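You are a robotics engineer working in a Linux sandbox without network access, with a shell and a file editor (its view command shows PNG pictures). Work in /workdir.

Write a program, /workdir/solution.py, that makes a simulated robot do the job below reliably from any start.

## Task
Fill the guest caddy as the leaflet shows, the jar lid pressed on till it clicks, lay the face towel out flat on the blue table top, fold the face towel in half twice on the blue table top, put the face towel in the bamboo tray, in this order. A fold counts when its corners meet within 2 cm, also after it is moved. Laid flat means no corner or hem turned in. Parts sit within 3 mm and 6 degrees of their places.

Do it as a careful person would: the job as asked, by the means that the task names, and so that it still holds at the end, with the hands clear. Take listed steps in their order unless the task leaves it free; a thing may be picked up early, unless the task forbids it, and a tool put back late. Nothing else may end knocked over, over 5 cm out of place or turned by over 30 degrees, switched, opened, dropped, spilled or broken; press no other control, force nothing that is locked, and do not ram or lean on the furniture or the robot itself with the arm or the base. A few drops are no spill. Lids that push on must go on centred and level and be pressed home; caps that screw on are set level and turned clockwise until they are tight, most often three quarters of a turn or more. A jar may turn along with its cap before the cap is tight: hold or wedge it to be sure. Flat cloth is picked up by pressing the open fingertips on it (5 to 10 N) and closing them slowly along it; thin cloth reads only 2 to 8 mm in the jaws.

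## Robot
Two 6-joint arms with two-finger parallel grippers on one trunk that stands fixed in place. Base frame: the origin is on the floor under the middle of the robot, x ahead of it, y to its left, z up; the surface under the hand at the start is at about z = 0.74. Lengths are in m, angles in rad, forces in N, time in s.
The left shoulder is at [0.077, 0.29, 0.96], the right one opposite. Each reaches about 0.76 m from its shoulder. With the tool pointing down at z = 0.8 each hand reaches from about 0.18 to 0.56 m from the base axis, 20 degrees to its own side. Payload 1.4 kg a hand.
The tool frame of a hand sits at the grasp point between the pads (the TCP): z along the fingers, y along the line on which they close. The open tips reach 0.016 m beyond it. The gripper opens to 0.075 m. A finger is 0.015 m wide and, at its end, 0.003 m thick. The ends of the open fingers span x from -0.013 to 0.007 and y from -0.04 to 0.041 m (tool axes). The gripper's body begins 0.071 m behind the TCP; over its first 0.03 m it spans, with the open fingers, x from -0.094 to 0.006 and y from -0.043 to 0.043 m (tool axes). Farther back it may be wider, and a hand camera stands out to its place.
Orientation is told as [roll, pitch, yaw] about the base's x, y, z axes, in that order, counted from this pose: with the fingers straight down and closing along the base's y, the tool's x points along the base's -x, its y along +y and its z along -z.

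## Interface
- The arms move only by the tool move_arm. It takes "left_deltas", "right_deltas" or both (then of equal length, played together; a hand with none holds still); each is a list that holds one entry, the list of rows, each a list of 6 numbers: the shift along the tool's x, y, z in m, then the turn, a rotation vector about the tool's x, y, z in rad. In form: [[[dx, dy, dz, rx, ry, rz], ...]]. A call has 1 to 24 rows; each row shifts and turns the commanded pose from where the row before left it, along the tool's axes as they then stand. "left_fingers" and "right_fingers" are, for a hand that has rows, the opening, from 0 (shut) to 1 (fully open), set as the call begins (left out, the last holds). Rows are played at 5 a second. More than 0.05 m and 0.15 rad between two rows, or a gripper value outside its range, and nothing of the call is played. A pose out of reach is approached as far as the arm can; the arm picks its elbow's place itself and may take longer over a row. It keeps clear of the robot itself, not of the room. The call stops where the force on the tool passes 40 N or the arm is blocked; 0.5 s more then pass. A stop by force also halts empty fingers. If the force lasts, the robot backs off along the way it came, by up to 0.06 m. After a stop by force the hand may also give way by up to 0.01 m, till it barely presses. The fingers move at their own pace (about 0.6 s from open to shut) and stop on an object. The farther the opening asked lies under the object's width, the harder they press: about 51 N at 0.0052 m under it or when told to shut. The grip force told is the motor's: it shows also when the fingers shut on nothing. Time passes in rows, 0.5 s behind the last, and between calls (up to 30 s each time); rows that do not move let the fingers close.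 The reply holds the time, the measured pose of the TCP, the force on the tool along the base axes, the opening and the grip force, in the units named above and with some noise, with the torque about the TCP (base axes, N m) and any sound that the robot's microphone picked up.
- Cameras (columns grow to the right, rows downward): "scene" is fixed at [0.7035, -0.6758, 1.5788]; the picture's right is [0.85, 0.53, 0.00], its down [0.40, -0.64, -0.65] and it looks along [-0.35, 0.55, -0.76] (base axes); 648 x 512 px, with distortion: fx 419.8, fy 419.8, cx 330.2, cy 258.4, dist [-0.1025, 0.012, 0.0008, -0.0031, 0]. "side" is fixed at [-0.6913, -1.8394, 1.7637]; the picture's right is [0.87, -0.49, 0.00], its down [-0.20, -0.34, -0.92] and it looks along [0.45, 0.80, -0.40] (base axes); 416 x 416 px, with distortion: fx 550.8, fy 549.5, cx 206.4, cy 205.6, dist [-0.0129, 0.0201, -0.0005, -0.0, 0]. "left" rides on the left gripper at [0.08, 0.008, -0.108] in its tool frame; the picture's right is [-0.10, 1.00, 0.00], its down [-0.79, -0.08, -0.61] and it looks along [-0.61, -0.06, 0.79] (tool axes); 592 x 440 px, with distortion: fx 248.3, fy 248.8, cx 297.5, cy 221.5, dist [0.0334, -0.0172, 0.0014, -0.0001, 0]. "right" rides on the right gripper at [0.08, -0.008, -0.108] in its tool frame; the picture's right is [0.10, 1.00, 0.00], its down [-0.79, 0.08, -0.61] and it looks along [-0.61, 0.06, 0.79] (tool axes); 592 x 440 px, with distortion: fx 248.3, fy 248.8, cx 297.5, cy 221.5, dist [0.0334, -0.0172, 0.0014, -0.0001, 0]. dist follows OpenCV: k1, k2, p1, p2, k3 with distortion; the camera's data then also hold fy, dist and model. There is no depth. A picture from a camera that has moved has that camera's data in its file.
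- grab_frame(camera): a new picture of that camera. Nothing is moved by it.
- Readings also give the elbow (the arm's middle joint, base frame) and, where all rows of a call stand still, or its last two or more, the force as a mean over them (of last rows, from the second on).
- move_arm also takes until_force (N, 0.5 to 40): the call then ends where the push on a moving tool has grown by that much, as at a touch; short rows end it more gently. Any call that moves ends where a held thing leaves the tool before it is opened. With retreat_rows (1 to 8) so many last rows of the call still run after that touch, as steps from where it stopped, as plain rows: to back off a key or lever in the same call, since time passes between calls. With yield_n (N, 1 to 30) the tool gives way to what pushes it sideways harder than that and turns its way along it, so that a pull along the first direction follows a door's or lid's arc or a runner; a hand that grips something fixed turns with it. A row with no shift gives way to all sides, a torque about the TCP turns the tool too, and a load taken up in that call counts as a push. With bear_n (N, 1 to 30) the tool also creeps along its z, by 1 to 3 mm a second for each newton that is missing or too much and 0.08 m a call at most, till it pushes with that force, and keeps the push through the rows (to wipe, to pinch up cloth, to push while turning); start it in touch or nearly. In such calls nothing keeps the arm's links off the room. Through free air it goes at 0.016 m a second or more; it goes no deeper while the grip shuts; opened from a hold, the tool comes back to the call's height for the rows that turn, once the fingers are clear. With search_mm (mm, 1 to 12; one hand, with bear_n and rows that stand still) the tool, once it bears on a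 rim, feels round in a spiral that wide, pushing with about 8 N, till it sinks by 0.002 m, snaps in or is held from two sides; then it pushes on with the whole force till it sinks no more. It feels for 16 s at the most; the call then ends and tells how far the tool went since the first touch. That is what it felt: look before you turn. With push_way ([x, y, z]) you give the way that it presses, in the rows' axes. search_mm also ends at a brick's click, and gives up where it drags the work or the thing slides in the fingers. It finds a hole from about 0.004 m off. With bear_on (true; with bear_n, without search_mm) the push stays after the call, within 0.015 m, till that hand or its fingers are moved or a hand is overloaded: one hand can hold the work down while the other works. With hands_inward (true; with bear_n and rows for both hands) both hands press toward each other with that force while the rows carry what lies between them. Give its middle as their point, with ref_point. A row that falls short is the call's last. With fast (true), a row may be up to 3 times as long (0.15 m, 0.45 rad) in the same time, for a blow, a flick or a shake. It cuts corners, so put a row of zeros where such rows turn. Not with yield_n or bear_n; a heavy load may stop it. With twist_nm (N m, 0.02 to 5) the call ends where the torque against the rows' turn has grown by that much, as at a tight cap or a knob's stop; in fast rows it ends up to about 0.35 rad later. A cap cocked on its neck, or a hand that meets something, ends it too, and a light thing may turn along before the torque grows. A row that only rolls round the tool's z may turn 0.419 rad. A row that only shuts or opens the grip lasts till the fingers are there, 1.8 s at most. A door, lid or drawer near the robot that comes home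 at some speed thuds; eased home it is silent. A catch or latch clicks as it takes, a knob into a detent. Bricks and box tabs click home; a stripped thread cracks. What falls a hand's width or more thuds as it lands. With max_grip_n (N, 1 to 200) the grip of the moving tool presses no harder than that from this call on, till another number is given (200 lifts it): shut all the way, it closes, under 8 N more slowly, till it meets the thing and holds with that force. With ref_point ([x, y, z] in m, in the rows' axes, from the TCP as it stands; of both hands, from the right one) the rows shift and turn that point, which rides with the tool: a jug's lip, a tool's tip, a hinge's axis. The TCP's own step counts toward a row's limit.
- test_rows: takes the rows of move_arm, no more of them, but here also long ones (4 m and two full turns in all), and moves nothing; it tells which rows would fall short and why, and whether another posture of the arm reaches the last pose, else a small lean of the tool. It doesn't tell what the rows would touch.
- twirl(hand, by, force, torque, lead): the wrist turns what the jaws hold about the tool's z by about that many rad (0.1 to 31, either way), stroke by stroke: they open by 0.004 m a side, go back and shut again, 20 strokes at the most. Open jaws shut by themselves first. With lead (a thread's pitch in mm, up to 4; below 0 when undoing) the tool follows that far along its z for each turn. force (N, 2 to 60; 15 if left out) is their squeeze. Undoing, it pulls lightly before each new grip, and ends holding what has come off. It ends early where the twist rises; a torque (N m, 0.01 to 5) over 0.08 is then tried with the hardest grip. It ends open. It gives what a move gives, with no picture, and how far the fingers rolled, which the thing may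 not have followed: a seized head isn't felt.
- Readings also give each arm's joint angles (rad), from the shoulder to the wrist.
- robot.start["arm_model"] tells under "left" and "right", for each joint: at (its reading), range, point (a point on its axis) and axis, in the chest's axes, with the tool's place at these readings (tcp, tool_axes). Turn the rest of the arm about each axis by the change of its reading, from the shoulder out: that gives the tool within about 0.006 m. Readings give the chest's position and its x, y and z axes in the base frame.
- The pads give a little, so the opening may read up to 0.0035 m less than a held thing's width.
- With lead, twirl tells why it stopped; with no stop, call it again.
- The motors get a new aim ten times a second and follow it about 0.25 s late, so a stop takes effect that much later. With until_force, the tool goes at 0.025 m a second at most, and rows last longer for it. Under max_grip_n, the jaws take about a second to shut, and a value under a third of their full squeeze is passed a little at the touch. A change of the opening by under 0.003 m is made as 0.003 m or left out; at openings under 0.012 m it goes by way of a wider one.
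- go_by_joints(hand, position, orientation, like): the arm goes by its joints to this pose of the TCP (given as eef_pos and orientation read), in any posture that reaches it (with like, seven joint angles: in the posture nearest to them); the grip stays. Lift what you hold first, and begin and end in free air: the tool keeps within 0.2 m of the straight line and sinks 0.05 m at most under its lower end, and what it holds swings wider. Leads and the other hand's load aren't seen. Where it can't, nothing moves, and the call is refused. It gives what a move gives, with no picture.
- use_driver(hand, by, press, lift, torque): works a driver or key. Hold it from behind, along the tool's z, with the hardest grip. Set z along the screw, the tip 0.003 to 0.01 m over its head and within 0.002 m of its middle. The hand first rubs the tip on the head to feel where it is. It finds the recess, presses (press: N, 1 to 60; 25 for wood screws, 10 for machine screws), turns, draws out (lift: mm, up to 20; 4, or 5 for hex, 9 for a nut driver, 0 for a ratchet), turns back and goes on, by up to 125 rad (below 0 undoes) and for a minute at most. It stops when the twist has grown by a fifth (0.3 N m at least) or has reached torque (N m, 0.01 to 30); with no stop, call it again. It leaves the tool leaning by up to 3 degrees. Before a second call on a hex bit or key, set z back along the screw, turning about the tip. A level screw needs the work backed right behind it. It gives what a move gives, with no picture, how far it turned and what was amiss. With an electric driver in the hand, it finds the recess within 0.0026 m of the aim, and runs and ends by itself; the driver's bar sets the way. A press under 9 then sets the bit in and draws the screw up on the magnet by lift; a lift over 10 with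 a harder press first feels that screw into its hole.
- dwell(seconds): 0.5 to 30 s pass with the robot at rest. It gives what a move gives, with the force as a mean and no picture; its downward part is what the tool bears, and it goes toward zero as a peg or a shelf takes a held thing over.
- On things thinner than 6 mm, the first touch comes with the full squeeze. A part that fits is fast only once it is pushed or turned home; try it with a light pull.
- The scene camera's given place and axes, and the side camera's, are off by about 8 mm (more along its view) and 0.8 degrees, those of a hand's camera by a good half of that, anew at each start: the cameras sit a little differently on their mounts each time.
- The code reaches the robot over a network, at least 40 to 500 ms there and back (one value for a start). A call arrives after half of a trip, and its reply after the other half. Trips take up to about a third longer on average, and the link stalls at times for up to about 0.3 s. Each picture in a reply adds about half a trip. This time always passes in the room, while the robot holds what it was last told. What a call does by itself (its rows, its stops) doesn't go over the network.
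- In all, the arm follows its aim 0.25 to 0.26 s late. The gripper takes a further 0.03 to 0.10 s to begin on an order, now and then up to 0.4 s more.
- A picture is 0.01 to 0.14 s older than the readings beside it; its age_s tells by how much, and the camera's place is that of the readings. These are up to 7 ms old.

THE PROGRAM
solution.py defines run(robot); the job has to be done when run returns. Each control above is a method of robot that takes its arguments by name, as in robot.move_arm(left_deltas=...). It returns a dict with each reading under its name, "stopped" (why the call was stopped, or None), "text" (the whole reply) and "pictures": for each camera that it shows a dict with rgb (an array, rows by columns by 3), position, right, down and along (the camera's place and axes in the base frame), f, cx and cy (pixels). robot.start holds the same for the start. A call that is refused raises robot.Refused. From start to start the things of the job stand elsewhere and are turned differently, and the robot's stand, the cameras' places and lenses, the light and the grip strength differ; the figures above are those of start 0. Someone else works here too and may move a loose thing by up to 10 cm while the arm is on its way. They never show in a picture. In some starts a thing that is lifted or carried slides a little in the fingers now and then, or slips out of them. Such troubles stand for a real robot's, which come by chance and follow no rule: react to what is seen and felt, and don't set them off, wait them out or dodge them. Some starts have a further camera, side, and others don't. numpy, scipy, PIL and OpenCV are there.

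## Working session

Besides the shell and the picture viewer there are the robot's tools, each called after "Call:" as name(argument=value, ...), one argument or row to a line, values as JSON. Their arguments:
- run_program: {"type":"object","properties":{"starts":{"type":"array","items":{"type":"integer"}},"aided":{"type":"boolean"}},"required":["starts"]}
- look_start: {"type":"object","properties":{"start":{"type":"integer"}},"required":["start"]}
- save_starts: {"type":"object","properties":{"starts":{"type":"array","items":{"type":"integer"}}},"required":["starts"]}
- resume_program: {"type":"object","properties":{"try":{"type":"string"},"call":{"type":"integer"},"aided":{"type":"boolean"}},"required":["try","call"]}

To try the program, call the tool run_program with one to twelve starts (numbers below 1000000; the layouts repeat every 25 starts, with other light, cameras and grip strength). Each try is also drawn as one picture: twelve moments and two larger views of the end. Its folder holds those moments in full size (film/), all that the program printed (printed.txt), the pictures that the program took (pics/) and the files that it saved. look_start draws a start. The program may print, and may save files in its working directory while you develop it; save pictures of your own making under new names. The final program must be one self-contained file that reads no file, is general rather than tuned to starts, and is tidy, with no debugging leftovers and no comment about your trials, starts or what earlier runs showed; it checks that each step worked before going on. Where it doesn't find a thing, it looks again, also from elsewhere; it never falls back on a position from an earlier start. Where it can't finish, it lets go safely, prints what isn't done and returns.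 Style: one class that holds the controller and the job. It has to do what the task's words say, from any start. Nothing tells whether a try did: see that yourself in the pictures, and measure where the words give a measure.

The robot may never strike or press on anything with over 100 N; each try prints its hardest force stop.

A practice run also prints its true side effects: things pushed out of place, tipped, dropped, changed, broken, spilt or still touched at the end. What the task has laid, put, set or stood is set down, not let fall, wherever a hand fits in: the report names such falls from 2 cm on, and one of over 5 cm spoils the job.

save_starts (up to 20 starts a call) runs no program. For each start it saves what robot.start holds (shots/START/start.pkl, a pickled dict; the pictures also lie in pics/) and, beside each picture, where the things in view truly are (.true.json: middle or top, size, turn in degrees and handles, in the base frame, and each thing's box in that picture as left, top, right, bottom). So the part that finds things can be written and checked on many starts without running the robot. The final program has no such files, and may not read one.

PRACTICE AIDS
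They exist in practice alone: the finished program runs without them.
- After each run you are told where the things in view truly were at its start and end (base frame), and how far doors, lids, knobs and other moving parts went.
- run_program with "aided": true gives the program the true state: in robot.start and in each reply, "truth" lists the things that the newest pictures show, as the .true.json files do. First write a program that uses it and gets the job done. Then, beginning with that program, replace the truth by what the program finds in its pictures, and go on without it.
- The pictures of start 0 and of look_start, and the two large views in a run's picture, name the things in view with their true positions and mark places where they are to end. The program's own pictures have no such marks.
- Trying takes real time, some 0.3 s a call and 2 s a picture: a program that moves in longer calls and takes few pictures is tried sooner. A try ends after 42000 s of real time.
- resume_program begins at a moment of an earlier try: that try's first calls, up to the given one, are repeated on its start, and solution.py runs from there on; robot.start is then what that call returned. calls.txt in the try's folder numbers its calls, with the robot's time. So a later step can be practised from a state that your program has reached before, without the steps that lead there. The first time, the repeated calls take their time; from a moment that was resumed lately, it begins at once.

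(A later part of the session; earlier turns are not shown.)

Call:
run_program(
  starts=[151,176,201,226,156,181,206,231,115,165,190,215],
  aided=true,
)

```text
start 151: the program ran to its end; ended at 710 s after 377 calls; force stops 0; side effects: none; picture: runs/054_start151/film.png
truly, at the start (base frame, m): tooth mug middle [0.414, 0.314, 0.782], turned -97.0 degrees; balm jar middle [0.3, 0.327, 0.767], turned -106.0 degrees; soap dish middle [0.385, 0.088, 0.753], turned -152.0 degrees; lotion bottle middle [0.445, 0.168, 0.784], turned -90.0 degrees; guest soap middle [0.39, 0.394, 0.751], turned -112.0 degrees; jar lid middle [0.341, 0.194, 0.747], turned -49.0 degrees; face towel middle [0.512, -0.199, 0.762], its own corners [[0.58, -0.107, 0.743], [0.553, -0.245, 0.743], [0.546, -0.296, 0.744], [0.394, -0.121, 0.749]], 31% lying open; blue table top top [0.63, -0.12, 0.74], turned -90.0 degrees; bamboo tray top [0.455, -0.47, 0.745], turned -90.0 degrees; guest caddy middle [0.53, 0.19, 0.751], turned -90.0 degrees; bamboo tray middle [0.455, -0.47, 0.751], turned -90.0 degrees
truly, at the end (base frame, m): tooth mug middle [0.414, 0.314, 0.782], turned -97.0 degrees; balm jar middle [0.3, 0.327, 0.767], turned -106.0 degrees; soap dish middle [0.385, 0.088, 0.753], turned -152.0 degrees; lotion bottle middle [0.445, 0.168, 0.784], turned -90.0 degrees; guest soap middle [0.39, 0.394, 0.751], turned -112.0 degrees; jar lid middle [0.341, 0.194, 0.747], turned -49.0 degrees; face towel middle [0.372, -0.146, 0.747], its own corners [[0.486, -0.035, 0.743], [0.44, -0.315, 0.743], [0.445, -0.252, 0.75], [0.372, 0.027, 0.743]], 58% lying open; blue table top top [0.63, -0.12, 0.74], turned -90.0 degrees; bamboo tray top [0.455,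 -0.47, 0.745], turned -90.0 degrees; bamboo tray middle [0.455, -0.47, 0.751], turned -90.0 degrees; guest caddy middle [0.53, 0.19, 0.751], turned -90.0 degrees

start 176: the program ran to its end; ended at 747 s after 376 calls; force stops 0; side effects: none; picture: runs/054_start176/film.png
truly, at the start (base frame, m): tooth mug middle [0.414, 0.314, 0.782], turned -97.0 degrees; balm jar middle [0.301, 0.327, 0.767], turned -106.0 degrees; soap dish middle [0.385, 0.088, 0.753], turned -152.0 degrees; lotion bottle middle [0.445, 0.168, 0.784], turned -90.0 degrees; guest soap middle [0.39, 0.394, 0.751], turned -112.0 degrees; jar lid middle [0.341, 0.194, 0.747], turned -49.0 degrees; face towel middle [0.511, -0.2, 0.762], its own corners [[0.58, -0.107, 0.743], [0.553, -0.245, 0.743], [0.546, -0.296, 0.744], [0.394, -0.121, 0.749]], 31% lying open; blue table top top [0.63, -0.12, 0.74], turned -90.0 degrees; bamboo tray top [0.455, -0.47, 0.745], turned -90.0 degrees; bamboo tray middle [0.455, -0.47, 0.751], turned -90.0 degrees; guest caddy middle [0.53, 0.19, 0.751], turned -90.0 degrees
truly, at the end (base frame, m): tooth mug middle [0.414, 0.314, 0.782], turned -97.0 degrees; balm jar middle [0.301, 0.327, 0.767], turned -106.0 degrees; soap dish middle [0.385, 0.088, 0.753], turned -152.0 degrees; lotion bottle middle [0.445, 0.168, 0.784], turned -90.0 degrees; guest soap middle [0.39, 0.394, 0.751], turned -112.0 degrees; jar lid middle [0.341, 0.194, 0.747], turned -49.0 degrees; face towel middle [0.377, -0.16, 0.747], its own corners [[0.433, -0.337, 0.743], [0.444, -0.242, 0.761], [0.318, 0.022, 0.745], [0.506, -0.051, 0.743]], 62% lying open; blue table top top [0.63, -0.12, 0.74], turned -90.0 degrees; bamboo tray top [0.455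, -0.47, 0.745], turned -90.0 degrees; bamboo tray middle [0.455, -0.47, 0.751], turned -90.0 degrees; guest caddy middle [0.53, 0.19, 0.751], turned -90.0 degrees

start 201: the program ran to its end; ended at 790 s after 474 calls; force stops 0; side effects: none; picture: runs/054_start201/film.png
truly, at the start (base frame, m): tooth mug middle [0.414, 0.314, 0.782], turned -97.0 degrees; balm jar middle [0.301, 0.327, 0.767], turned -106.0 degrees; soap dish middle [0.385, 0.088, 0.753], turned -152.0 degrees; lotion bottle middle [0.445, 0.168, 0.784], turned -90.0 degrees; guest soap middle [0.39, 0.394, 0.751], turned -112.0 degrees; jar lid middle [0.341, 0.194, 0.747], turned -49.0 degrees; face towel middle [0.511, -0.2, 0.762], its own corners [[0.58, -0.107, 0.743], [0.553, -0.245, 0.743], [0.546, -0.296, 0.744], [0.394, -0.121, 0.749]], 31% lying open; blue table top top [0.63, -0.12, 0.74], turned -90.0 degrees; bamboo tray top [0.455, -0.47, 0.745], turned -90.0 degrees; guest caddy middle [0.53, 0.19, 0.751], turned -90.0 degrees; bamboo tray middle [0.455, -0.47, 0.751], turned -90.0 degrees
truly, at the end (base frame, m): tooth mug middle [0.414, 0.314, 0.782], turned -97.0 degrees; balm jar middle [0.301, 0.327, 0.767], turned -106.0 degrees; soap dish middle [0.385, 0.088, 0.753], turned -152.0 degrees; lotion bottle middle [0.445, 0.168, 0.784], turned -90.0 degrees; guest soap middle [0.39, 0.394, 0.751], turned -112.0 degrees; jar lid middle [0.341, 0.194, 0.747], turned -49.0 degrees; face towel middle [0.389, -0.17, 0.746], its own corners [[0.46, -0.316, 0.743], [0.467, -0.309, 0.746], [0.446, -0.018, 0.748], [0.447, -0.021, 0.743]], 51% lying open; blue table top top [0.63, -0.12, 0.74], turned -90.0 degrees; bamboo tray top [0.455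, -0.47, 0.745], turned -90.0 degrees; guest caddy middle [0.53, 0.19, 0.751], turned -90.0 degrees; leaflet middle [0.778, 0.103, 0.873], turned -85.0 degrees

start 226: the program ran to its end; ended at 736 s after 499 calls; force stops 0; side effects: none; picture: runs/054_start226/film.png
truly, at the start (base frame, m): tooth mug middle [0.414, 0.314, 0.782], turned -97.0 degrees; balm jar middle [0.301, 0.327, 0.767], turned -106.0 degrees; soap dish middle [0.385, 0.088, 0.753], turned -152.0 degrees; lotion bottle middle [0.445, 0.168, 0.784], turned -90.0 degrees; guest soap middle [0.39, 0.394, 0.751], turned -112.0 degrees; jar lid middle [0.341, 0.194, 0.747], turned -49.0 degrees; face towel middle [0.511, -0.2, 0.762], its own corners [[0.58, -0.107, 0.743], [0.553, -0.245, 0.743], [0.546, -0.296, 0.744], [0.394, -0.121, 0.749]], 31% lying open; blue table top top [0.63, -0.12, 0.74], turned -90.0 degrees; bamboo tray top [0.455, -0.47, 0.745], turned -90.0 degrees; bamboo tray middle [0.455, -0.47, 0.751], turned -90.0 degrees; guest caddy middle [0.53, 0.19, 0.751], turned -90.0 degrees
truly, at the end (base frame, m): tooth mug middle [0.414, 0.314, 0.782], turned -97.0 degrees; balm jar middle [0.301, 0.327, 0.767], turned -106.0 degrees; soap dish middle [0.385, 0.088, 0.753], turned -152.0 degrees; lotion bottle middle [0.445, 0.168, 0.784], turned -90.0 degrees; guest soap middle [0.39, 0.394, 0.751], turned -112.0 degrees; jar lid middle [0.341, 0.194, 0.747], turned -49.0 degrees; face towel middle [0.399, -0.272, 0.753], its own corners [[0.456, -0.331, 0.748], [0.461, -0.326, 0.745], [0.458, -0.355, 0.775], [0.459, -0.372, 0.77]], 30% lying open; blue table top top [0.63, -0.12, 0.74], turned -90.0 degrees; bamboo tray top [0.441,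 -0.443, 0.745], turned -87.0 degrees; bamboo tray middle [0.441, -0.443, 0.751], turned -87.0 degrees; guest caddy middle [0.53, 0.19, 0.751], turned -90.0 degrees

start 156: the program ran to its end; ended at 770 s after 475 calls; force stops 0; side effects: none; picture: runs/054_start156/film.png
truly, at the start (base frame, m): tooth mug middle [0.426, 0.554, 0.782], turned 162.0 degrees; balm jar middle [0.328, 0.45, 0.767], turned 18.0 degrees; soap dish middle [0.294, 0.345, 0.753], turned 9.0 degrees; lotion bottle middle [0.255, 0.212, 0.784], turned -48.0 degrees; guest soap middle [0.258, 0.562, 0.751], turned 3.0 degrees; jar lid middle [0.385, 0.342, 0.747], turned -173.0 degrees; face towel middle [0.525, -0.006, 0.761], its own corners [[0.555, 0.11, 0.743], [0.57, -0.038, 0.743], [0.578, -0.097, 0.748], [0.406, 0.057, 0.749]], 33% lying open; bamboo tray top [0.405, -0.32, 0.745], turned -90.0 degrees; guest caddy middle [0.48, 0.34, 0.751], turned -90.0 degrees; bamboo tray middle [0.405, -0.32, 0.751], turned -90.0 degrees; leaflet middle [0.671, 0.308, 0.873], turned -93.0 degrees
truly, at the end (base frame, m): tooth mug middle [0.426, 0.554, 0.782], turned 162.0 degrees; balm jar middle [0.328, 0.45, 0.767], turned 18.0 degrees; soap dish middle [0.294, 0.345, 0.753], turned 9.0 degrees; lotion bottle middle [0.255, 0.212, 0.784], turned -48.0 degrees; guest soap middle [0.258, 0.562, 0.751], turned 3.0 degrees; jar lid middle [0.385, 0.342, 0.747], turned -173.0 degrees; face towel middle [0.399, -0.028, 0.748], its own corners [[0.349, 0.123, 0.743], [0.532, -0.111, 0.743], [0.539, -0.109, 0.748], [0.361, 0.129, 0.743]], 49% lying open; blue table top top [0.58, 0.03, 0.74], turned -90.0 degrees; bamboo tray top [0.405, -0.32, 0.745],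 turned -90.0 degrees; guest caddy middle [0.48, 0.34, 0.751], turned -90.0 degrees; leaflet middle [0.671, 0.308, 0.873], turned -93.0 degrees

start 181: the program ran to its end; ended at 779 s after 403 calls; force stops 0; side effects: none; picture: runs/054_start181/film.png
truly, at the start (base frame, m): tooth mug middle [0.426, 0.554, 0.782], turned 162.0 degrees; balm jar middle [0.328, 0.45, 0.767], turned 18.0 degrees; soap dish middle [0.294, 0.345, 0.753], turned 9.0 degrees; lotion bottle middle [0.255, 0.212, 0.784], turned -48.0 degrees; guest soap middle [0.258, 0.562, 0.751], turned 3.0 degrees; jar lid middle [0.385, 0.342, 0.747], turned -173.0 degrees; face towel middle [0.525, -0.006, 0.761], its own corners [[0.555, 0.11, 0.743], [0.57, -0.038, 0.743], [0.578, -0.097, 0.748], [0.406, 0.057, 0.749]], 33% lying open; blue table top top [0.58, 0.03, 0.74], turned -90.0 degrees; bamboo tray top [0.405, -0.32, 0.745], turned -90.0 degrees; guest caddy middle [0.48, 0.34, 0.751], turned -90.0 degrees; bamboo tray middle [0.405, -0.32, 0.751], turned -90.0 degrees; leaflet middle [0.671, 0.308, 0.873], turned -93.0 degrees
truly, at the end (base frame, m): tooth mug middle [0.426, 0.554, 0.782], turned 162.0 degrees; balm jar middle [0.328, 0.45, 0.767], turned 18.0 degrees; soap dish middle [0.294, 0.345, 0.753], turned 9.0 degrees; lotion bottle middle [0.255, 0.212, 0.784], turned -48.0 degrees; guest soap middle [0.258, 0.562, 0.751], turned 3.0 degrees; jar lid middle [0.385, 0.342, 0.747], turned -173.0 degrees; face towel middle [0.423, -0.035, 0.746], its own corners [[0.444, 0.126, 0.749], [0.535, -0.153, 0.748], [0.532, -0.155, 0.743], [0.443, 0.128, 0.743]], 52% lying open; blue table top top [0.58, 0.03, 0.74], turned -90.0 degrees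; bamboo tray top [0.405, -0.32, 0.745], turned -90.0 degrees; guest caddy middle [0.48, 0.34, 0.751], turned -90.0 degrees; leaflet middle [0.671, 0.308, 0.873], turned -93.0 degrees

start 206: the program ran to its end; ended at 764 s after 372 calls; force stops 0; side effects: none; picture: runs/054_start206/film.png
truly, at the start (base frame, m): tooth mug middle [0.426, 0.553, 0.782], turned 162.0 degrees; balm jar middle [0.328, 0.45, 0.767], turned 18.0 degrees; soap dish middle [0.294, 0.345, 0.753], turned 9.0 degrees; lotion bottle middle [0.255, 0.212, 0.784], turned -48.0 degrees; guest soap middle [0.259, 0.562, 0.751], turned 3.0 degrees; jar lid middle [0.385, 0.342, 0.747], turned -173.0 degrees; face towel middle [0.525, -0.006, 0.761], its own corners [[0.555, 0.11, 0.743], [0.57, -0.038, 0.743], [0.578, -0.097, 0.748], [0.406, 0.057, 0.749]], 33% lying open; bamboo tray top [0.405, -0.32, 0.745], turned -90.0 degrees; guest caddy middle [0.48, 0.34, 0.751], turned -90.0 degrees; leaflet middle [0.671, 0.307, 0.873], turned -93.0 degrees; bamboo tray middle [0.405, -0.32, 0.751], turned -90.0 degrees
truly, at the end (base frame, m): tooth mug middle [0.426, 0.553, 0.782], turned 162.0 degrees; balm jar middle [0.328, 0.45, 0.767], turned 18.0 degrees; soap dish middle [0.294, 0.345, 0.753], turned 9.0 degrees; lotion bottle middle [0.255, 0.212, 0.784], turned -48.0 degrees; guest soap middle [0.259, 0.562, 0.751], turned 3.0 degrees; jar lid middle [0.385, 0.342, 0.747], turned -173.0 degrees; face towel middle [0.423, -0.042, 0.747], its own corners [[0.453, 0.122, 0.752], [0.452, 0.111, 0.743], [0.519, -0.172, 0.743], [0.526, -0.161, 0.744]], 51% lying open; blue table top top [0.58, 0.03, 0.74], turned -90.0 degrees; bamboo tray top [0.405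, -0.32, 0.745], turned -90.0 degrees; guest caddy middle [0.48, 0.34, 0.751], turned -90.0 degrees; leaflet middle [0.671, 0.307, 0.873], turned -93.0 degrees; bamboo tray middle [0.405, -0.32, 0.751], turned -90.0 degrees

start 231: the program ran to its end; ended at 731 s after 454 calls; force stops 0; side effects: gs tray was pushed out of place; picture: runs/054_start231/film.png
truly, at the start (base frame, m): tooth mug middle [0.426, 0.553, 0.782], turned 162.0 degrees; balm jar middle [0.328, 0.45, 0.767], turned 18.0 degrees; soap dish middle [0.294, 0.345, 0.753], turned 9.0 degrees; lotion bottle middle [0.255, 0.212, 0.784], turned -48.0 degrees; guest soap middle [0.259, 0.562, 0.751], turned 3.0 degrees; jar lid middle [0.385, 0.342, 0.747], turned -173.0 degrees; face towel middle [0.525, -0.006, 0.761], its own corners [[0.555, 0.11, 0.743], [0.57, -0.038, 0.743], [0.578, -0.097, 0.748], [0.406, 0.057, 0.749]], 33% lying open; blue table top top [0.58, 0.03, 0.74], turned -90.0 degrees; bamboo tray top [0.405, -0.32, 0.745], turned -90.0 degrees; guest caddy middle [0.48, 0.34, 0.751], turned -90.0 degrees; bamboo tray middle [0.405, -0.32, 0.751], turned -90.0 degrees; leaflet middle [0.671, 0.307, 0.873], turned -93.0 degrees
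truly, at the end (base frame, m): tooth mug middle [0.426, 0.553, 0.782], turned 162.0 degrees; balm jar middle [0.328, 0.45, 0.767], turned 18.0 degrees; soap dish middle [0.294, 0.345, 0.753], turned 9.0 degrees; lotion bottle middle [0.255, 0.212, 0.784], turned -48.0 degrees; guest soap middle [0.259, 0.562, 0.751], turned 3.0 degrees; jar lid middle [0.385, 0.342, 0.747], turned -173.0 degrees; face towel middle [0.393, -0.08, 0.746], its own corners [[0.349, -0.248, 0.747], [0.428, 0.021, 0.747], [0.463, 0.09, 0.749], [0.527, -0.198, 0.748]], 66% lying open; blue table top top [0.58, 0.03, 0.74], turned -90.0 degrees; bamboo tray top [0.372, -0.386, 0.745], turned -106.0 degrees; bamboo tray middle [0.372, -0.386, 0.751], turned -106.0 degrees; guest caddy middle [0.48, 0.34, 0.751], turned -90.0 degrees; leaflet middle [0.671, 0.307, 0.873], turned -93.0 degrees

start 115: the program ran to its end; ended at 733 s after 386 calls; force stops 0; side effects: none; picture: runs/054_start115/film.png
truly, at the start (base frame, m): tooth mug middle [0.229, 0.432, 0.782], turned -3.0 degrees; balm jar middle [0.325, 0.409, 0.767], turned -77.0 degrees; soap dish middle [0.297, 0.264, 0.753], turned -113.0 degrees; lotion bottle middle [0.22, 0.306, 0.784], turned -90.0 degrees; guest soap middle [0.224, 0.524, 0.751], turned -160.0 degrees; jar lid middle [0.39, 0.57, 0.747], turned -75.0 degrees; face towel middle [0.419, 0.001, 0.76], its own corners [[0.451, 0.113, 0.743], [0.476, -0.032, 0.743], [0.484, -0.084, 0.749], [0.282, 0.04, 0.748]], 35% lying open; blue table top top [0.53, 0.03, 0.74], turned -90.0 degrees; bamboo tray top [0.355, -0.32, 0.745], turned -90.0 degrees; guest caddy middle [0.43, 0.34, 0.751], turned -90.0 degrees; bamboo tray middle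 [0.355, -0.32, 0.751], turned -90.0 degrees; leaflet middle [0.688, 0.348, 0.873], turned -107.0 degrees
truly, at the end (base frame, m): tooth mug middle [0.229, 0.432, 0.782], turned -3.0 degrees; balm jar middle [0.325, 0.409, 0.767], turned -77.0 degrees; soap dish middle [0.297, 0.264, 0.753], turned -113.0 degrees; lotion bottle middle [0.22, 0.306, 0.784], turned -90.0 degrees; guest soap middle [0.224, 0.524, 0.751], turned -160.0 degrees; jar lid middle [0.39, 0.57, 0.747], turned -75.0 degrees; face towel middle [0.447, -0.012, 0.743], its own corners [[0.301, -0.164, 0.746], [0.597, -0.157, 0.743], [0.59, 0.142, 0.743], [0.293, 0.126, 0.743]], 100% lying open; blue table top top [0.53, 0.03, 0.74], turned -90.0 degrees; bamboo tray top [0.355, -0.32, 0.745], turned -90.0 degrees; bamboo tray middle [0.355, -0.32, 0.751], turned -90.0 degrees; guest caddy middle [0.43, 0.34, 0.751], turned -90.0 degrees

start 165: the program ran to its end; ended at 755 s after 338 calls; force stops 1, the hardest at 40 N; side effects: none; picture: runs/054_start165/film.png
truly, at the start (base frame, m): tooth mug middle [0.229, 0.432, 0.782], turned -3.0 degrees; balm jar middle [0.325, 0.409, 0.767], turned -77.0 degrees; soap dish middle [0.297, 0.264, 0.753], turned -113.0 degrees; lotion bottle middle [0.22, 0.306, 0.784], turned -90.0 degrees; guest soap middle [0.224, 0.524, 0.751], turned -160.0 degrees; jar lid middle [0.39, 0.57, 0.747], turned -75.0 degrees; face towel middle [0.419, 0.001, 0.76], its own corners [[0.451, 0.113, 0.743], [0.476, -0.032, 0.743], [0.484, -0.084, 0.749], [0.282, 0.04, 0.748]], 35% lying open; blue table top top [0.53, 0.03, 0.74], turned -90.0 degrees; bamboo tray top [0.355, -0.32, 0.745], turned -90.0 degrees; guest caddy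 middle [0.43, 0.34, 0.751], turned -90.0 degrees; bamboo tray middle [0.355, -0.32, 0.751], turned -90.0 degrees
truly, at the end (base frame, m): tooth mug middle [0.229, 0.432, 0.782], turned -3.0 degrees; balm jar middle [0.325, 0.409, 0.767], turned -77.0 degrees; soap dish middle [0.297, 0.264, 0.753], turned -113.0 degrees; lotion bottle middle [0.22, 0.306, 0.784], turned -90.0 degrees; guest soap middle [0.224, 0.524, 0.751], turned -160.0 degrees; jar lid middle [0.39, 0.57, 0.747], turned -75.0 degrees; face towel middle [0.451, -0.037, 0.743], its own corners [[0.312, -0.187, 0.743], [0.298, 0.109, 0.745], [0.593, 0.11, 0.743], [0.6, -0.182, 0.743]], 100% lying open; blue table top top [0.53, 0.03, 0.74], turned -90.0 degrees; bamboo tray top [0.355, -0.32, 0.745], turned -90.0 degrees; bamboo tray middle [0.355, -0.32, 0.751], turned -90.0 degrees; leaflet middle [0.688, 0.348, 0.873], turned -107.0 degrees; guest caddy middle [0.43, 0.34, 0.751], turned -90.0 degrees; glazed planter middle [0.785, -0.44, 0.825], turned -90.0 degrees

start 190: the program ran to its end; ended at 774 s after 450 calls; force stops 0; side effects: none; picture: runs/054_start190/film.png
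truly, at the start (base frame, m): tooth mug middle [0.229, 0.433, 0.782], turned -3.0 degrees; balm jar middle [0.325, 0.409, 0.767], turned -77.0 degrees; soap dish middle [0.297, 0.264, 0.753], turned -113.0 degrees; lotion bottle middle [0.22, 0.306, 0.784], turned -90.0 degrees; guest soap middle [0.224, 0.524, 0.751], turned -160.0 degrees; jar lid middle [0.389, 0.57, 0.747], turned -75.0 degrees; face towel middle [0.419, 0.001, 0.76], its own corners [[0.451, 0.113, 0.743], [0.476, -0.032, 0.743], [0.484, -0.084, 0.749], [0.282, 0.04, 0.748]], 35% lying open; blue table top top [0.53, 0.03, 0.74], turned -90.0 degrees; bamboo tray top [0.355, -0.32, 0.745], turned -90.0 degrees; guest caddy middle [0.43, 0.34, 0.751], turned -90.0 degrees; bamboo tray middle [0.355, -0.32, 0.751], turned -90.0 degrees; leaflet middle [0.688, 0.349, 0.873], turned -107.0 degrees
truly, at the end (base frame, m): tooth mug middle [0.229, 0.433, 0.782], turned -3.0 degrees; balm jar middle [0.325, 0.409, 0.767], turned -77.0 degrees; soap dish middle [0.297, 0.264, 0.753], turned -113.0 degrees; lotion bottle middle [0.22, 0.306, 0.784], turned -90.0 degrees; guest soap middle [0.224, 0.524, 0.751], turned -160.0 degrees; jar lid middle [0.389, 0.57, 0.747], turned -75.0 degrees; face towel middle [0.447, -0.121, 0.753], its own corners [[0.514, -0.188, 0.748], [0.515, -0.184, 0.743], [0.513, -0.169, 0.761], [0.52, -0.191, 0.752]], 28% lying open; blue table top top [0.53, 0.03, 0.74], turned -90.0 degrees; bamboo tray top [0.355, -0.32, 0.745], turned -90.0 degrees; bamboo tray middle [0.355, -0.32, 0.751], turned -90.0 degrees; guest caddy middle [0.43, 0.34, 0.751], turned -90.0 degrees; glazed planter middle [0.785, -0.44, 0.825], turned -90.0 degrees; leaflet middle [0.688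, 0.349, 0.873], turned -107.0 degrees

start 215: the program ran to its end; ended at 723 s after 454 calls; force stops 0; side effects: none; picture: runs/054_start215/film.png
truly, at the start (base frame, m): tooth mug middle [0.229, 0.432, 0.782], turned -3.0 degrees; balm jar middle [0.325, 0.409, 0.767], turned -77.0 degrees; soap dish middle [0.297, 0.264, 0.753], turned -113.0 degrees; lotion bottle middle [0.22, 0.306, 0.784], turned -90.0 degrees; guest soap middle [0.224, 0.524, 0.751], turned -160.0 degrees; jar lid middle [0.39, 0.57, 0.747], turned -75.0 degrees; face towel middle [0.419, 0.001, 0.76], its own corners [[0.451, 0.113, 0.743], [0.476, -0.032, 0.743], [0.484, -0.084, 0.749], [0.282, 0.04, 0.748]], 35% lying open; blue table top top [0.53, 0.03, 0.74], turned -90.0 degrees; bamboo tray top [0.355, -0.32, 0.745], turned -90.0 degrees; guest caddy middle [0.43, 0.34, 0.751], turned -90.0 degrees; bamboo tray middle [0.355, -0.32, 0.751], turned -90.0 degrees; leaflet middle [0.688, 0.348, 0.873], turned -107.0 degrees
truly, at the end (base frame, m): tooth mug middle [0.229, 0.432, 0.782], turned -3.0 degrees; balm jar middle [0.325, 0.409, 0.767], turned -77.0 degrees; soap dish middle [0.297, 0.264, 0.753], turned -113.0 degrees; lotion bottle middle [0.22, 0.306, 0.784], turned -90.0 degrees; guest soap middle [0.224, 0.524, 0.751], turned -160.0 degrees; jar lid middle [0.39, 0.57, 0.747], turned -75.0 degrees; face towel middle [0.391, 0.003, 0.75], its own corners [[0.494, 0.048, 0.753], [0.306, -0.159, 0.749], [0.514, -0.077, 0.754], [0.378, 0.058, 0.743]], 46% lying open; blue table top top [0.53, 0.03, 0.74], turned -90.0 degrees; bamboo tray top [0.354, -0.324, 0.745], turned -91.0 degrees; bamboo tray middle [0.354, -0.324, 0.751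], turned -91.0 degrees; guest caddy middle [0.43, 0.34, 0.751], turned -90.0 degrees; leaflet middle [0.688, 0.348, 0.873], turned -107.0 degrees
```

```bash
cd /workdir/dev; cat > t_trial.py <<'EOF'
import json,glob,sys,numpy as np
def trials(runs,kind):
    for d in sorted(sum((glob.glob('/workdir/runs/%s_start*'%r) for r in runs),[])):
        for l in open(d+'/log.txt'):
            if 'TRIAL' in l:
                R=json.loads(l.split('TRIAL',1)[1]); R['run']=d.split('/')[-1].replace('start','')
                if R['kind']==kind and 'jaws' in R: yield R
if __name__=='__main__':
  rows=[]
  for R in trials(sys.argv[2:],sys.argv[1]):
    P=R['P']; u=np.array(R['left']); F=np.array([[u[1],-u[0]],u]); c=[np.array(x,float) for x in R['c']]
    s='%s d%3d in%2d o%2d r%.2f F%d f%2d p%.2f %s@%d j%s'%(P['mode'],P['d']*1e3,P['in']*1e3,P['o']*1e3,P['roll'],P['F'],P['far']*1e3,R['pitch'],R['run'][4:],R['call'],'/'.join(map(str,R['jaws'])))
    s+=' low'+' '.join('%d,%d'%tuple(l[:2]) for l in R['low'])
    if sys.argv[1]=='f2':
        s+=' pre %d,%d z%d,%d'%(*F@(c[0][3]-c[0][0])[:2],*(c[0][[0,3],2]-743))
        if len(c)>3: s+=' end T-B %d,%d w%d'%(*F@(c[3][3]-c[3][0])[:2],np.linalg.norm(c[3][:,None,:2]-c[3][:,:2],axis=-1).max())
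    else:
        s+=' w'+'/'.join('%d'%np.linalg.norm(x[:,None,:2]-x[:,:2],axis=-1).max() for x in c)+' y%s'%((c[0][:,:2]-np.array(R['seen']))@u).round().astype(int).tolist()
    rows.append(s+' P'*('pics' in R))
  print('\n'.join(sorted(rows)))
EOF
python t_trial.py f2 054
```

```text
Traceback (most recent call last):
  File "/workdir/dev/t_trial.py", line 12, in <module>
    s='%s d%3d in%2d o%2d r%.2f F%d f%2d p%.2f %s@%d j%s'%(P['mode'],P['d']*1e3,P['in']*1e3,P['o']*1e3,P['roll'],P['F'],P['far']*1e3,R['pitch'],R['run'][4:],R['call'],'/'.join(map(str,R['jaws'])))
                                                                                ~^^^^^^
KeyError: 'in'
```

```bash
cd /workdir/dev; python t_trial.py tray 054; python t_f3.py 054 | cut -c1-150
```

```text
A d  0 in 0 o44 r0.60 F7 f40 p0.00 226@448 j13.8/9.1 low-6,6 16,10 w15/10/11 y[17, 16, 16, 3]
A d  0 in 0 o52 r0.60 F7 f40 p0.15 215@407 j2.2 low-8,-3 31,-1 w28/36 y[18, 9, 13, -3] P
A d  0 in 0 o62 r0.60 F7 f40 p0.15 231@263 j4.5 low-7,0 34,8 w24/20 y[7, 19, -1, -1]
A d-12 in 0 o62 r0.45 F4 f55 p0.00 231@198 j5.9 low-7,8 32,12 w13/17 y[11, 10, 2, -3] P
A d-12 in 0 o62 r0.60 F7 f55 p0.15 215@390 j6.1 low-8,-3 28,13 w22/18 y[17, 9, 13, -2] P
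A d-12 in 0 o62 r0.75 F4 f55 p0.00 226@246 j8.1 low-6,11 17,15 w38/32 y[6, 37, 16, 2]
B d  0 in 6 o44 r0.45 F7 f40 p0.00 231@213 j7.6/6.2 low-7,-1 -5,0 22,9 w13/14/66 y[9, 10, 3, -2] P
B d  0 in 6 o52 r0.75 F4 f40 p0.00 226@434 j2.6 low-7,8 -1,8 25,25 w24/16 y[22, 14, 13, -1]
B d  0 in 6 o62 r0.45 F4 f55 p0.00 190@431 j4.2 low-11,-2 -4,-2 29,9 w25/20 y[23, 9, 3, 0] P
B d  0 in 6 o62 r0.75 F7 f40 p0.00 226@193 j15.6/8.6 low-8,7 -4,8 20,12 w30/22/75 y[19, 28, 13, 2] P
B d  0 in14 o52 r0.45 F4 f40 p0.15 231@309 j6.4 low-6,0 -5,1 35,15 w23/24 y[0, 16, -3, -4]
B d  0 in14 o62 r0.60 F7 f55 p0.00 231@247 j7.6/7.6 low-6,12 9,0 35,11 w14/21/71 y[9, 10, -2, -2]
B d  0 in14 o62 r0.75 F4 f55 p0.15 231@293 j5.6 low-3,18 9,9 33,13 w22/25 y[-1, 17, -4, -2]
B d  0 in22 o44 r0.60 F7 f55 p0.15 231@278 j7.0 low-6,15 12,1 34,10 w23/24 y[5, 20, -1, 2]
B d  0 in22 o52 r0.60 F4 f55 p0.15 231@325 j5.6 low-7,21 -4,22 37,19 w24/23 y[-2, 15, -3, -1]
B d  0 in22 o52 r0.75 F4 f55 p0.00 231@181 j7.8/6.2 low-8,11 15,1 37,11 w15/17/71 y[14, 2, -1, -1] P
B d  0 in22 o62 r0.60 F7 f40 p0.15 231@341 j8.1/7.6 low-6,0 -3,0 38,9 w23/18/81 y[-2, 15, -3, -2]
B d-12 in 6 o52 r0.45 F7 f40 p0.00 226@481 j14.3/9.4 low-6,5 -5,6 14,9 w21/17/54 y[18, 22, 21, 2]
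B d-12 in 6 o62 r0.75 F4 f55 p0.00 226@212 j12.5/0.0 low-7,12 -6,12 11,16 w27/28/30 y[16, 26, 6, 1] P
C d  0 in 0 o52 r0.60 F4 f55 p0.15 231@359 j4.8 low-6,1 -1,1 10,1 30,8 w31/30 y[1, 15, 25, 0]
C d  0 in 0 o52 r0.75 F4 f55 p0.30 231@376 j3.9 low-6,1 0,1 8,1 30,8 w33/36 y[3, 19, 22, 0]
C d  0 in 0 o52 r0.75 F7 f40 p0.00 226@463 j13.8/3.9 low-6,6 -1,7 17,6 22,11 w25/22/55 y[20, 26, 26, 3]
C d  0 in 0 o62 r0.45 F7 f40 p0.15 215@352 j7.9/7.6 low-9,-3 1,-3 14,-2 35,9 w29/16/15 y[28, 5, 11, 4] P
C d  0 in 0 o62 r0.45 F7 f55 p0.00 226@134 j9.1/8.3 low-6,2 1,0 14,1 36,10 w21/15/8 y[21, 6, 12, 0] P
C d-12 in 0 o52 r0.45 F4 f55 p0.15 215@333 j4.3 low-7,-3 1,-2 10,-1 25,13 w25/25 y[28, 6, 15, 9] P
C d-12 in 0 o62 r0.45 F7 f40 p0.00 226@153 j10.4/7.0 low-8,6 0,6 7,6 21,9 w18/13/82 y[20, 18, 17, 2] P
Q d  0 in 0 o44 r0.60 F7 f55 p0.00 231@230 j2.5 low-7,20 27,9 w15/14 y[9, 13, 0, -2] P
Q d  0 in 0 o52 r0.45 F7 f40 p0.15 215@375 j6.8 low-7,-3 32,9 w24/16 y[22, 13, 15, 1] P
Q d  0 in 0 o62 r0.45 F4 f40 p0.00 226@233 j3.9 low-6,11 45,18 w31/30 y[15, 26, 6, 1]
Q d-12 in 0 o44 r0.45 F7 f55 p0.00 190@415 j4.2 low-8,-4 17,7 w24/20 y[21, 9, 6, -2] P
Q d-12 in 0 o62 r0.60 F4 f55 p0.00 226@174 j15.3/9.9 low-8,9 19,13 w18/15/24 y[17, 5, 0, 4] P
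Q d-12 in 0 o62 r0.60 F7 f40 p0.00 231@163 j7.8/7.0 low-8,-1 21,11 w19/13/13 y[18, 6, 4, -2] P
54_115@89 z  0  0  3  0  L n121 f105 R n128 f126 drawn 24 40 18 20 j4.0,4.5 yaw -0.02 | end L b148 t139 R b128 t136  z  2  6  0  3 yaw 0.33 y  11   7 
54_115@242 z  0  0  0 15  L n133 f122 R n126 f122 drawn 17 25 14 20 j3.7,4.5 yaw -0.16 | end L b131 t137 R b131 t135  z  0  5  1 20 yaw 0.28 y   5   8
54_151@144 z  3  0  3  0  L n128 f128 R n108 f121 drawn 18 18 37 25 j3.6,3.9 yaw -0.09 | end L b135 t140 R b122 t146  z  0  5  2  0 yaw 0.00 y   9   9
54_151@243 z  0  0 13  0  L n126 f124 R n123 f118 drawn 16 18 15 35 j3.6,3.1 yaw -0.02 | end L b134 t143 R b141 t143  z  0  4  0  6 yaw 0.02 y   0   1
54_156@78 z  0  0  3  0  L n127 f127 R n131 f122 drawn 16 20 14 22 j3.7,3.1 yaw  0.07 | end L b188 t209 R b309 t320  z 57 54  0  0 yaw -0.18 y  14  18
54_156@174 z 10  0  0  0  L n124 f122 R n116 f122 drawn 17 28 31 23 j3.4,4.1 yaw  0.00 | end L b133 t139 R b118 t135  z  0  5  1  0 yaw 0.30 y   7   9
54_156@331 z  9  0  2  0  L n125 f125 R n127 f125 drawn 19 18 23 20 j3.7,3.2 yaw -0.01 | end L b131 t142 R b130 t137  z  0  7  0  5 yaw 0.31 y  -2  -4
54_176@88 z  4  0-16 11  L n125 f128 R n130 f117 drawn 21 20 13 16 j3.6,3.6 yaw -0.20 | end L b134 t143 R b136 t135  z  0  6  0 17 yaw -0.01 y   6   5
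54_176@219 z 11  0  7 15  L n119 f125 R n126 f117 drawn 23 25 18 20 j3.9,3.6 yaw -0.01 | end L b131 t137 R b134 t135  z  0  4  0 20 yaw -0.01 y   3   
54_181@111 z  0  0  9  0  L n127 f126 R n126 f126 drawn 19 21 14 19 j3.9,3.9 yaw  0.00 | end L b140 t146 R b133 t140  z  0  5  0  0 yaw 0.32 y   4   6
54_181@246 z  7  2 12 18  L n123 f123 R n114 f125 drawn 20 22 32 12 j3.6,3.6 yaw -0.14 | end L b123 t141 R b145 t140  z  0  7  0  3 yaw 0.30 y -18 -17
54_181@361 z  0  0  7  0  L n132 f122 R n125 f128 drawn 17 24 17 20 j3.9,3.9 yaw -0.00 | end L b142 t144 R b137 t142  z  0  6  0  5 yaw 0.30 y   0   0
54_190@58 z  8  0  7  0  L n125 f107 R n123 f126 drawn 17 37 17  1 j4.0,3.8 yaw  0.13 | end L b142 t133 R b125 t144  z  0  5  0  0 yaw 0.32 y  12  15 
54_190@229 z 10  0  0  0  L n125 f121 R n124 f126 drawn 19 22 16 24 j4.2,3.9 yaw  0.08 | end L b141 t130 R b131 t144  z  0  6  4  7 yaw 0.33 y  12  12
54_190@369 z  4  6  0  1  L n130 f125 R n121 f127 drawn 15 20 21 25 j4.6,4.7 yaw  0.33 | end L b128 t140 R b132 t138  z  1 12  0  8 yaw 0.29 y  -7  -3
54_201@103 z  0  0-12  0  L n125 f128 R n132 f119 drawn 23 20 19 10 j3.6,3.0 yaw -0.15 | end L b130 t134 R b141 t146  z  0  6  0  2 yaw -0.02 y   3   
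54_201@262 z 10  0  7  0  L n119 f127 R n123 f126 drawn 20 23 22 21 j3.6,3.6 yaw -0.01 | end L b137 t143 R b130 t139  z  0  5  0  5 yaw 0.02 y   0   0
54_201@423 z  5  0  0  0  L n126 f129 R n126 f128 drawn 18 19 18 20 j3.6,3.6 yaw  0.06 | end L b143 t147 R b132 t138  z  0  6  0  4 yaw 0.03 y   2   2
54_206@101 z  0  0  0  0  L n125 f126 R n126 f121 drawn 16 22 22 25 j3.8,4.4 yaw  0.07 | end L b132 t138 R b133 t139  z  0  5  0  0 yaw 0.26 y   4   5
54_206@343 z 10  2  2  0  L n125 f130 R n115 f122 drawn 16 21 30 19 j3.5,4.2 yaw -0.02 | end L b128 t135 R b123 t133  z  0  8  0  1 yaw 0.26 y   7   7
54_215@142 z  3  0  2  0  L n130 f120 R n124 f123 drawn 17 23 19 28 j4.0,4.0 yaw  0.04 | end L b140 t140 R b124 t139  z  3  9  0  0 yaw 0.28 y   4   5
54_215@292 z  0  0  9  0  L n130 f124 R n122 f125 drawn 18 20 20 26 j4.0,4.3 yaw -0.07 | end L b132 t136 R b130 t136  z  0  6  0  4 yaw 0.33 y   0   4
54_226@93 z 10  0  9 11  L n122 f126 R n128 f122 drawn 22 20 16 19 j3.6,3.9 yaw -0.12 | end L b133 t136 R b141 t145  z  0  5  0 18 yaw -0.06 y   4   9
54_226@393 z  6  0 -9  0  L n124 f126 R n127 f125 drawn 20 22 19 21 j4.2,3.9 yaw -0.16 | end L b137 t143 R b135 t139  z  0  6  0  6 yaw 0.07 y   0  -2
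54_231@117 z  0 10  7  0  L n129 f121 R n121 f127 drawn 20 21 23 21 j3.9,3.9 yaw  0.00 | end L b138 t141 R b128 t134  z  0 15  0  5 yaw 0.31 y  -5  -3
```

```bash
cd /workdir/dev; sed -i "s/P\['in'\]\*1e3/P.get('in',0)*1e3/" t_trial.py; python t_trial.py f2 054
```

```text
A d  2 in 0 o28 r0.33 F4 f60 p0.45 156@208 j1.7 low-6,2 12,13 pre 6,10 z0,5 P
A d  2 in 0 o46 r0.25 F4 f30 p0.30 156@417 j3.9/3.7/3.7 low-4,0 33,8 pre 16,-2 z2,3 end T-B 17,-12 w21
A d  2 in 0 o46 r0.30 F7 f30 p0.15 201@276 j4.6/4.2/3.9 low-5,1 28,9 pre 5,0 z0,5 end T-B 9,-24 w26 P
A d  2 in 0 o46 r0.33 F4 f60 p0.70 201@330 j4.0/3.5/3.5 low-6,4 26,11 pre -10,6 z0,6 end T-B -1,-18 w26
A d  4 in 0 o36 r0.33 F7 f50 p0.15 226@110 j3.9/3.9/3.6/23.7 low-7,0 27,6 pre 2,4 z0,5 end T-B 1,-9 w15
A d  4 in 0 o36 r0.33 F7 f50 p0.15 226@410 j4.2/3.4/3.4/24.2 low-7,1 19,5 pre 6,0 z0,6 end T-B 10,-18 w21
A d  4 in 0 o36 r0.33 F7 f50 p0.45 190@246 j3.6/3.2/2.3/24.4 low-10,4 18,9 pre -10,12 z0,6 end T-B -33,-210 w216
A d  4 in 0 o36 r0.33 F7 f50 p0.45 190@75 j2.6 low-9,5 13,9 pre -9,12 z0,5
A d  4 in 0 o36 r0.33 F7 f50 p0.45 231@134 j8.1/6.7/5.9/23.8 low-9,2 13,6 pre 2,-5 z0,15 end T-B 0,-11 w17
A d  4 in 0 o36 r0.33 F7 f50 p0.60 190@386 j3.6/3.6/3.5/23.5 low-9,5 8,13 pre 11,-7 z1,12 end T-B 10,-23 w28
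A d  4 in 0 o36 r0.33 F7 f50 p0.60 215@159 j4.0/3.6/3.2/24.5 low-5,5 15,9 pre 0,4 z3,9 end T-B 14,-27 w31
A d  4 in 0 o36 r0.33 F7 f50 p0.60 215@309 j3.6/3.6/3.2/24.1 low-6,5 12,13 pre 4,0 z0,6 end T-B 0,-15 w22
A d 10 in 0 o46 r0.45 F4 f30 p0.60 156@372 j3.7/3.6/3.7 low-7,3 34,9 pre 19,-4 z0,5 end T-B 21,-12 w25 P
B d  2 in 6 o28 r0.45 F7 f45 p0.70 201@450 j3.4/3.2/3.0 low-9,4 -8,5 8,15 pre 2,-4 z0,5 end T-B 0,-14 w25
B d  2 in 6 o36 r0.45 F4 f30 p0.60 176@311 j4.5/4.2/4.2 low-7,3 -4,3 19,7 pre -13,4 z0,5 end T-B -14,-4 w34
B d  2 in14 o28 r0.33 F7 f45 p0.60 115@104 j2.5 low-8,4 -6,5 17,13 pre -9,11 z2,6 P
B d  2 in14 o28 r0.45 F7 f45 p0.70 115@257 j4.0/3.2/2.5 low-5,5 -4,5 9,11 pre 5,5 z0,5 end T-B -8,-42 w51 P
B d 10 in 6 o28 r0.45 F4 f45 p0.15 176@330 j3.3/3.0/2.4 low-10,1 -6,2 25,10 pre -17,4 z0,7 end T-B -42,-244 w250
B d 10 in 6 o36 r0.25 F7 f30 p0.15 176@233 j4.2/3.9/3.6 low-9,-1 -6,0 29,9 pre 5,3 z0,4 end T-B 3,-7 w21 P
B d 10 in14 o28 r0.45 F7 f30 p0.60 206@116 j2.7 low-8,3 -6,4 21,7 pre 5,4 z0,5 P
B d 10 in14 o36 r0.33 F4 f45 p0.60 206@358 j3.0 low-7,3 -4,4 29,8 pre 6,7 z0,8
B d 10 in14 o46 r0.30 F4 f45 p0.30 201@164 j6.2/4.9/4.7 low-7,2 -4,2 32,6 pre 1,-1 z0,6 end T-B 4,-23 w24 P
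B d 10 in22 o28 r0.33 F7 f45 p0.45 181@144 j5.0/3.9/3.9 low-9,4 -6,5 27,10 pre 3,1 z0,6 end T-B 0,-18 w18 P
C d  2 in 0 o28 r0.25 F4 f45 p0.45 115@119 j4.3/3.7/3.5 low-8,3 -2,3 6,6 12,8 pre -9,8 z3,5 end T-B -40,-205 w210 P
C d  2 in 0 o28 r0.25 F4 f60 p0.00 151@325 j4.2/3.9/2.6 low-5,0 2,2 7,4 18,11 pre 12,4 z0,3 end T-B -11,-61 w63 P
C d  2 in 0 o28 r0.33 F4 f45 p0.15 176@257 j3.6/2.4 low-7,0 -1,0 4,5 17,5 pre 0,1 z0,6 P
C d  2 in 0 o28 r0.45 F4 f30 p0.60 156@189 j2.7 low-8,3 -4,4 1,4 11,10 pre 6,7 z0,5 P
C d  2 in 0 o36 r0.45 F7 f45 p0.60 206@204 j3.6/3.4/2.5 low-8,3 -4,4 0,4 10,7 pre -2,8 z0,2 end T-B -34,-222 w225 P
C d  2 in 0 o46 r0.25 F4 f45 p0.45 156@346 j4.1/3.7/3.1 low-5,1 1,2 9,2 29,7 pre 10,-2 z0,7 end T-B 13,-16 w21 P
C d  2 in 0 o46 r0.33 F4 f60 p0.45 181@376 j4.5/4.2/4.2 low-8,4 -2,5 8,5 28,9 pre 2,0 z0,6 end T-B 3,-7 w7 P
C d  2 in 0 o46 r0.33 F7 f45 p0.15 176@117 j3.9/3.6/3.0 low-8,-1 0,0 6,0 30,10 pre 9,7 z0,5 end T-B 1,-19 w20 P
C d 10 in 0 o28 r0.25 F4 f45 p0.15 201@437 j2.6 low-7,1 -1,2 5,6 20,12 pre 3,3 z0,6
C d 10 in 0 o28 r0.33 F4 f60 p0.15 156@436 j2.4 low-6,2 2,4 8,6 22,12 pre 17,-1 z2,0
C d 10 in 0 o36 r0.25 F4 f45 p0.00 176@297 j3.0 low-7,0 1,1 15,2 33,6 pre -13,10 z0,5
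C d 10 in 0 o36 r0.45 F4 f60 p0.15 151@257 j3.6/3.4/3.1 low-7,1 -2,1 6,2 25,11 pre 8,0 z0,4 end T-B 12,-12 w17 P
C d 10 in 0 o36 r0.45 F7 f45 p0.60 181@126 j2.8 low-9,4 -4,5 -1,5 18,11 pre 5,4 z0,5 P
C d 10 in 0 o46 r0.30 F7 f45 p0.15 201@140 j4.7/4.3/4.3 low-7,1 -1,1 7,2 33,5 pre 1,0 z0,7 end T-B 2,-8 w9 P
C d 10 in 0 o46 r0.33 F4 f60 p0.45 206@156 j4.0/3.9/3.9 low-9,3 -2,4 10,5 30,14 pre -2,5 z0,3 end T-B -3,-14 w15 P
C d 10 in 0 o46 r0.45 F4 f45 p0.60 206@184 j2.7 low-7,4 -1,5 5,5 31,8 pre -3,10 z0,0 P
C d 10 in 0 o46 r0.45 F7 f30 p0.60 156@224 j3.4/3.2/2.4 low-5,2 -3,3 2,3 34,6 pre 2,12 z0,5 end T-B -13,-250 w256 P
Q d  2 in 0 o36 r0.30 F7 f30 p0.15 176@276 j4.5/3.9/3.9 low-7,-1 26,8 pre -9,5 z0,5 end T-B -13,-1 w25 P
Q d  2 in 0 o36 r0.30 F7 f45 p0.15 201@118 j5.5/3.6/3.4 low-8,1 18,9 pre 4,2 z0,6 end T-B 12,-26 w33 P
Q d  2 in 0 o36 r0.45 F4 f60 p0.60 201@317 j3.2/2.5 low-5,4 19,8 pre 9,-2 z0,5
Q d  2 in 0 o46 r0.25 F4 f45 p0.00 151@303 j4.7/4.4/4.4 low-6,0 34,9 pre 10,7 z1,5 end T-B 8,-18 w20 P
Q d  2 in 0 o46 r0.25 F4 f60 p0.00 201@296 j5.7/4.9/4.9 low-8,0 37,12 pre 10,-3 z0,3 end T-B 14,-13 w21 P
Q d 10 in 0 o28 r0.45 F7 f60 p0.45 176@103 j3.0 low-8,2 19,6 pre 8,6 z0,6 P
Q d 10 in 0 o36 r0.25 F7 f45 p0.00 151@281 j8.6/3.9/3.9 low-5,-2 28,4 pre 10,0 z0,4 end T-B 11,-16 w19 P
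Q d 10 in 0 o36 r0.45 F7 f45 p0.45 156@395 j3.7/3.6/3.2 low-8,1 22,6 pre 18,2 z1,0 end T-B 19,-15 w24
Q d 10 in 0 o46 r0.25 F7 f30 p0.45 206@132 j5.0/4.9/4.8 low-6,2 32,6 pre 6,6 z0,5 end T-B 4,-8 w21 P
Q d 10 in 0 o46 r0.25 F7 f45 p0.15 156@452 j6.1/4.6/4.6 low-6,0 41,11 pre 16,0 z0,1 end T-B 24,-8 w25
```

```bash
cd /workdir/dev; cat > t_steps.py <<'EOF'
from lib import *
from t_trial import trials
rows=[]
for a in sys.argv[2:]:
    r,k=a.split('@'); R=next(R for R in trials([r[:3]],sys.argv[1]) if R['run']==r and R['call']==int(k)); D=run_log(r.replace('_','_start')); ims=[]
    for k in R['pics']+([R['half']] if 'half' in R else []):
        p=list(D['calls'][k-1][2]['pictures'].values())[0]; ims.append(cv2.resize(bgr(p)[110:290,200:400][::-1,::-1],None,fx=1.7,fy=1.7,interpolation=cv2.INTER_CUBIC))
    ims=[np.ascontiguousarray(i) for i in ims]; cv2.putText(ims[0],a,(5,20),0,.7,(0,0,255),2)
    rows.append(np.hstack(ims+[ims[0]*0]*(5-len(ims))))
cv2.imwrite('/workdir/view/a.png',np.vstack(rows))
EOF
python t_steps.py f2 054_201@140 054_181@376 054_176@257 054_206@132
```

```text
(no output)
```

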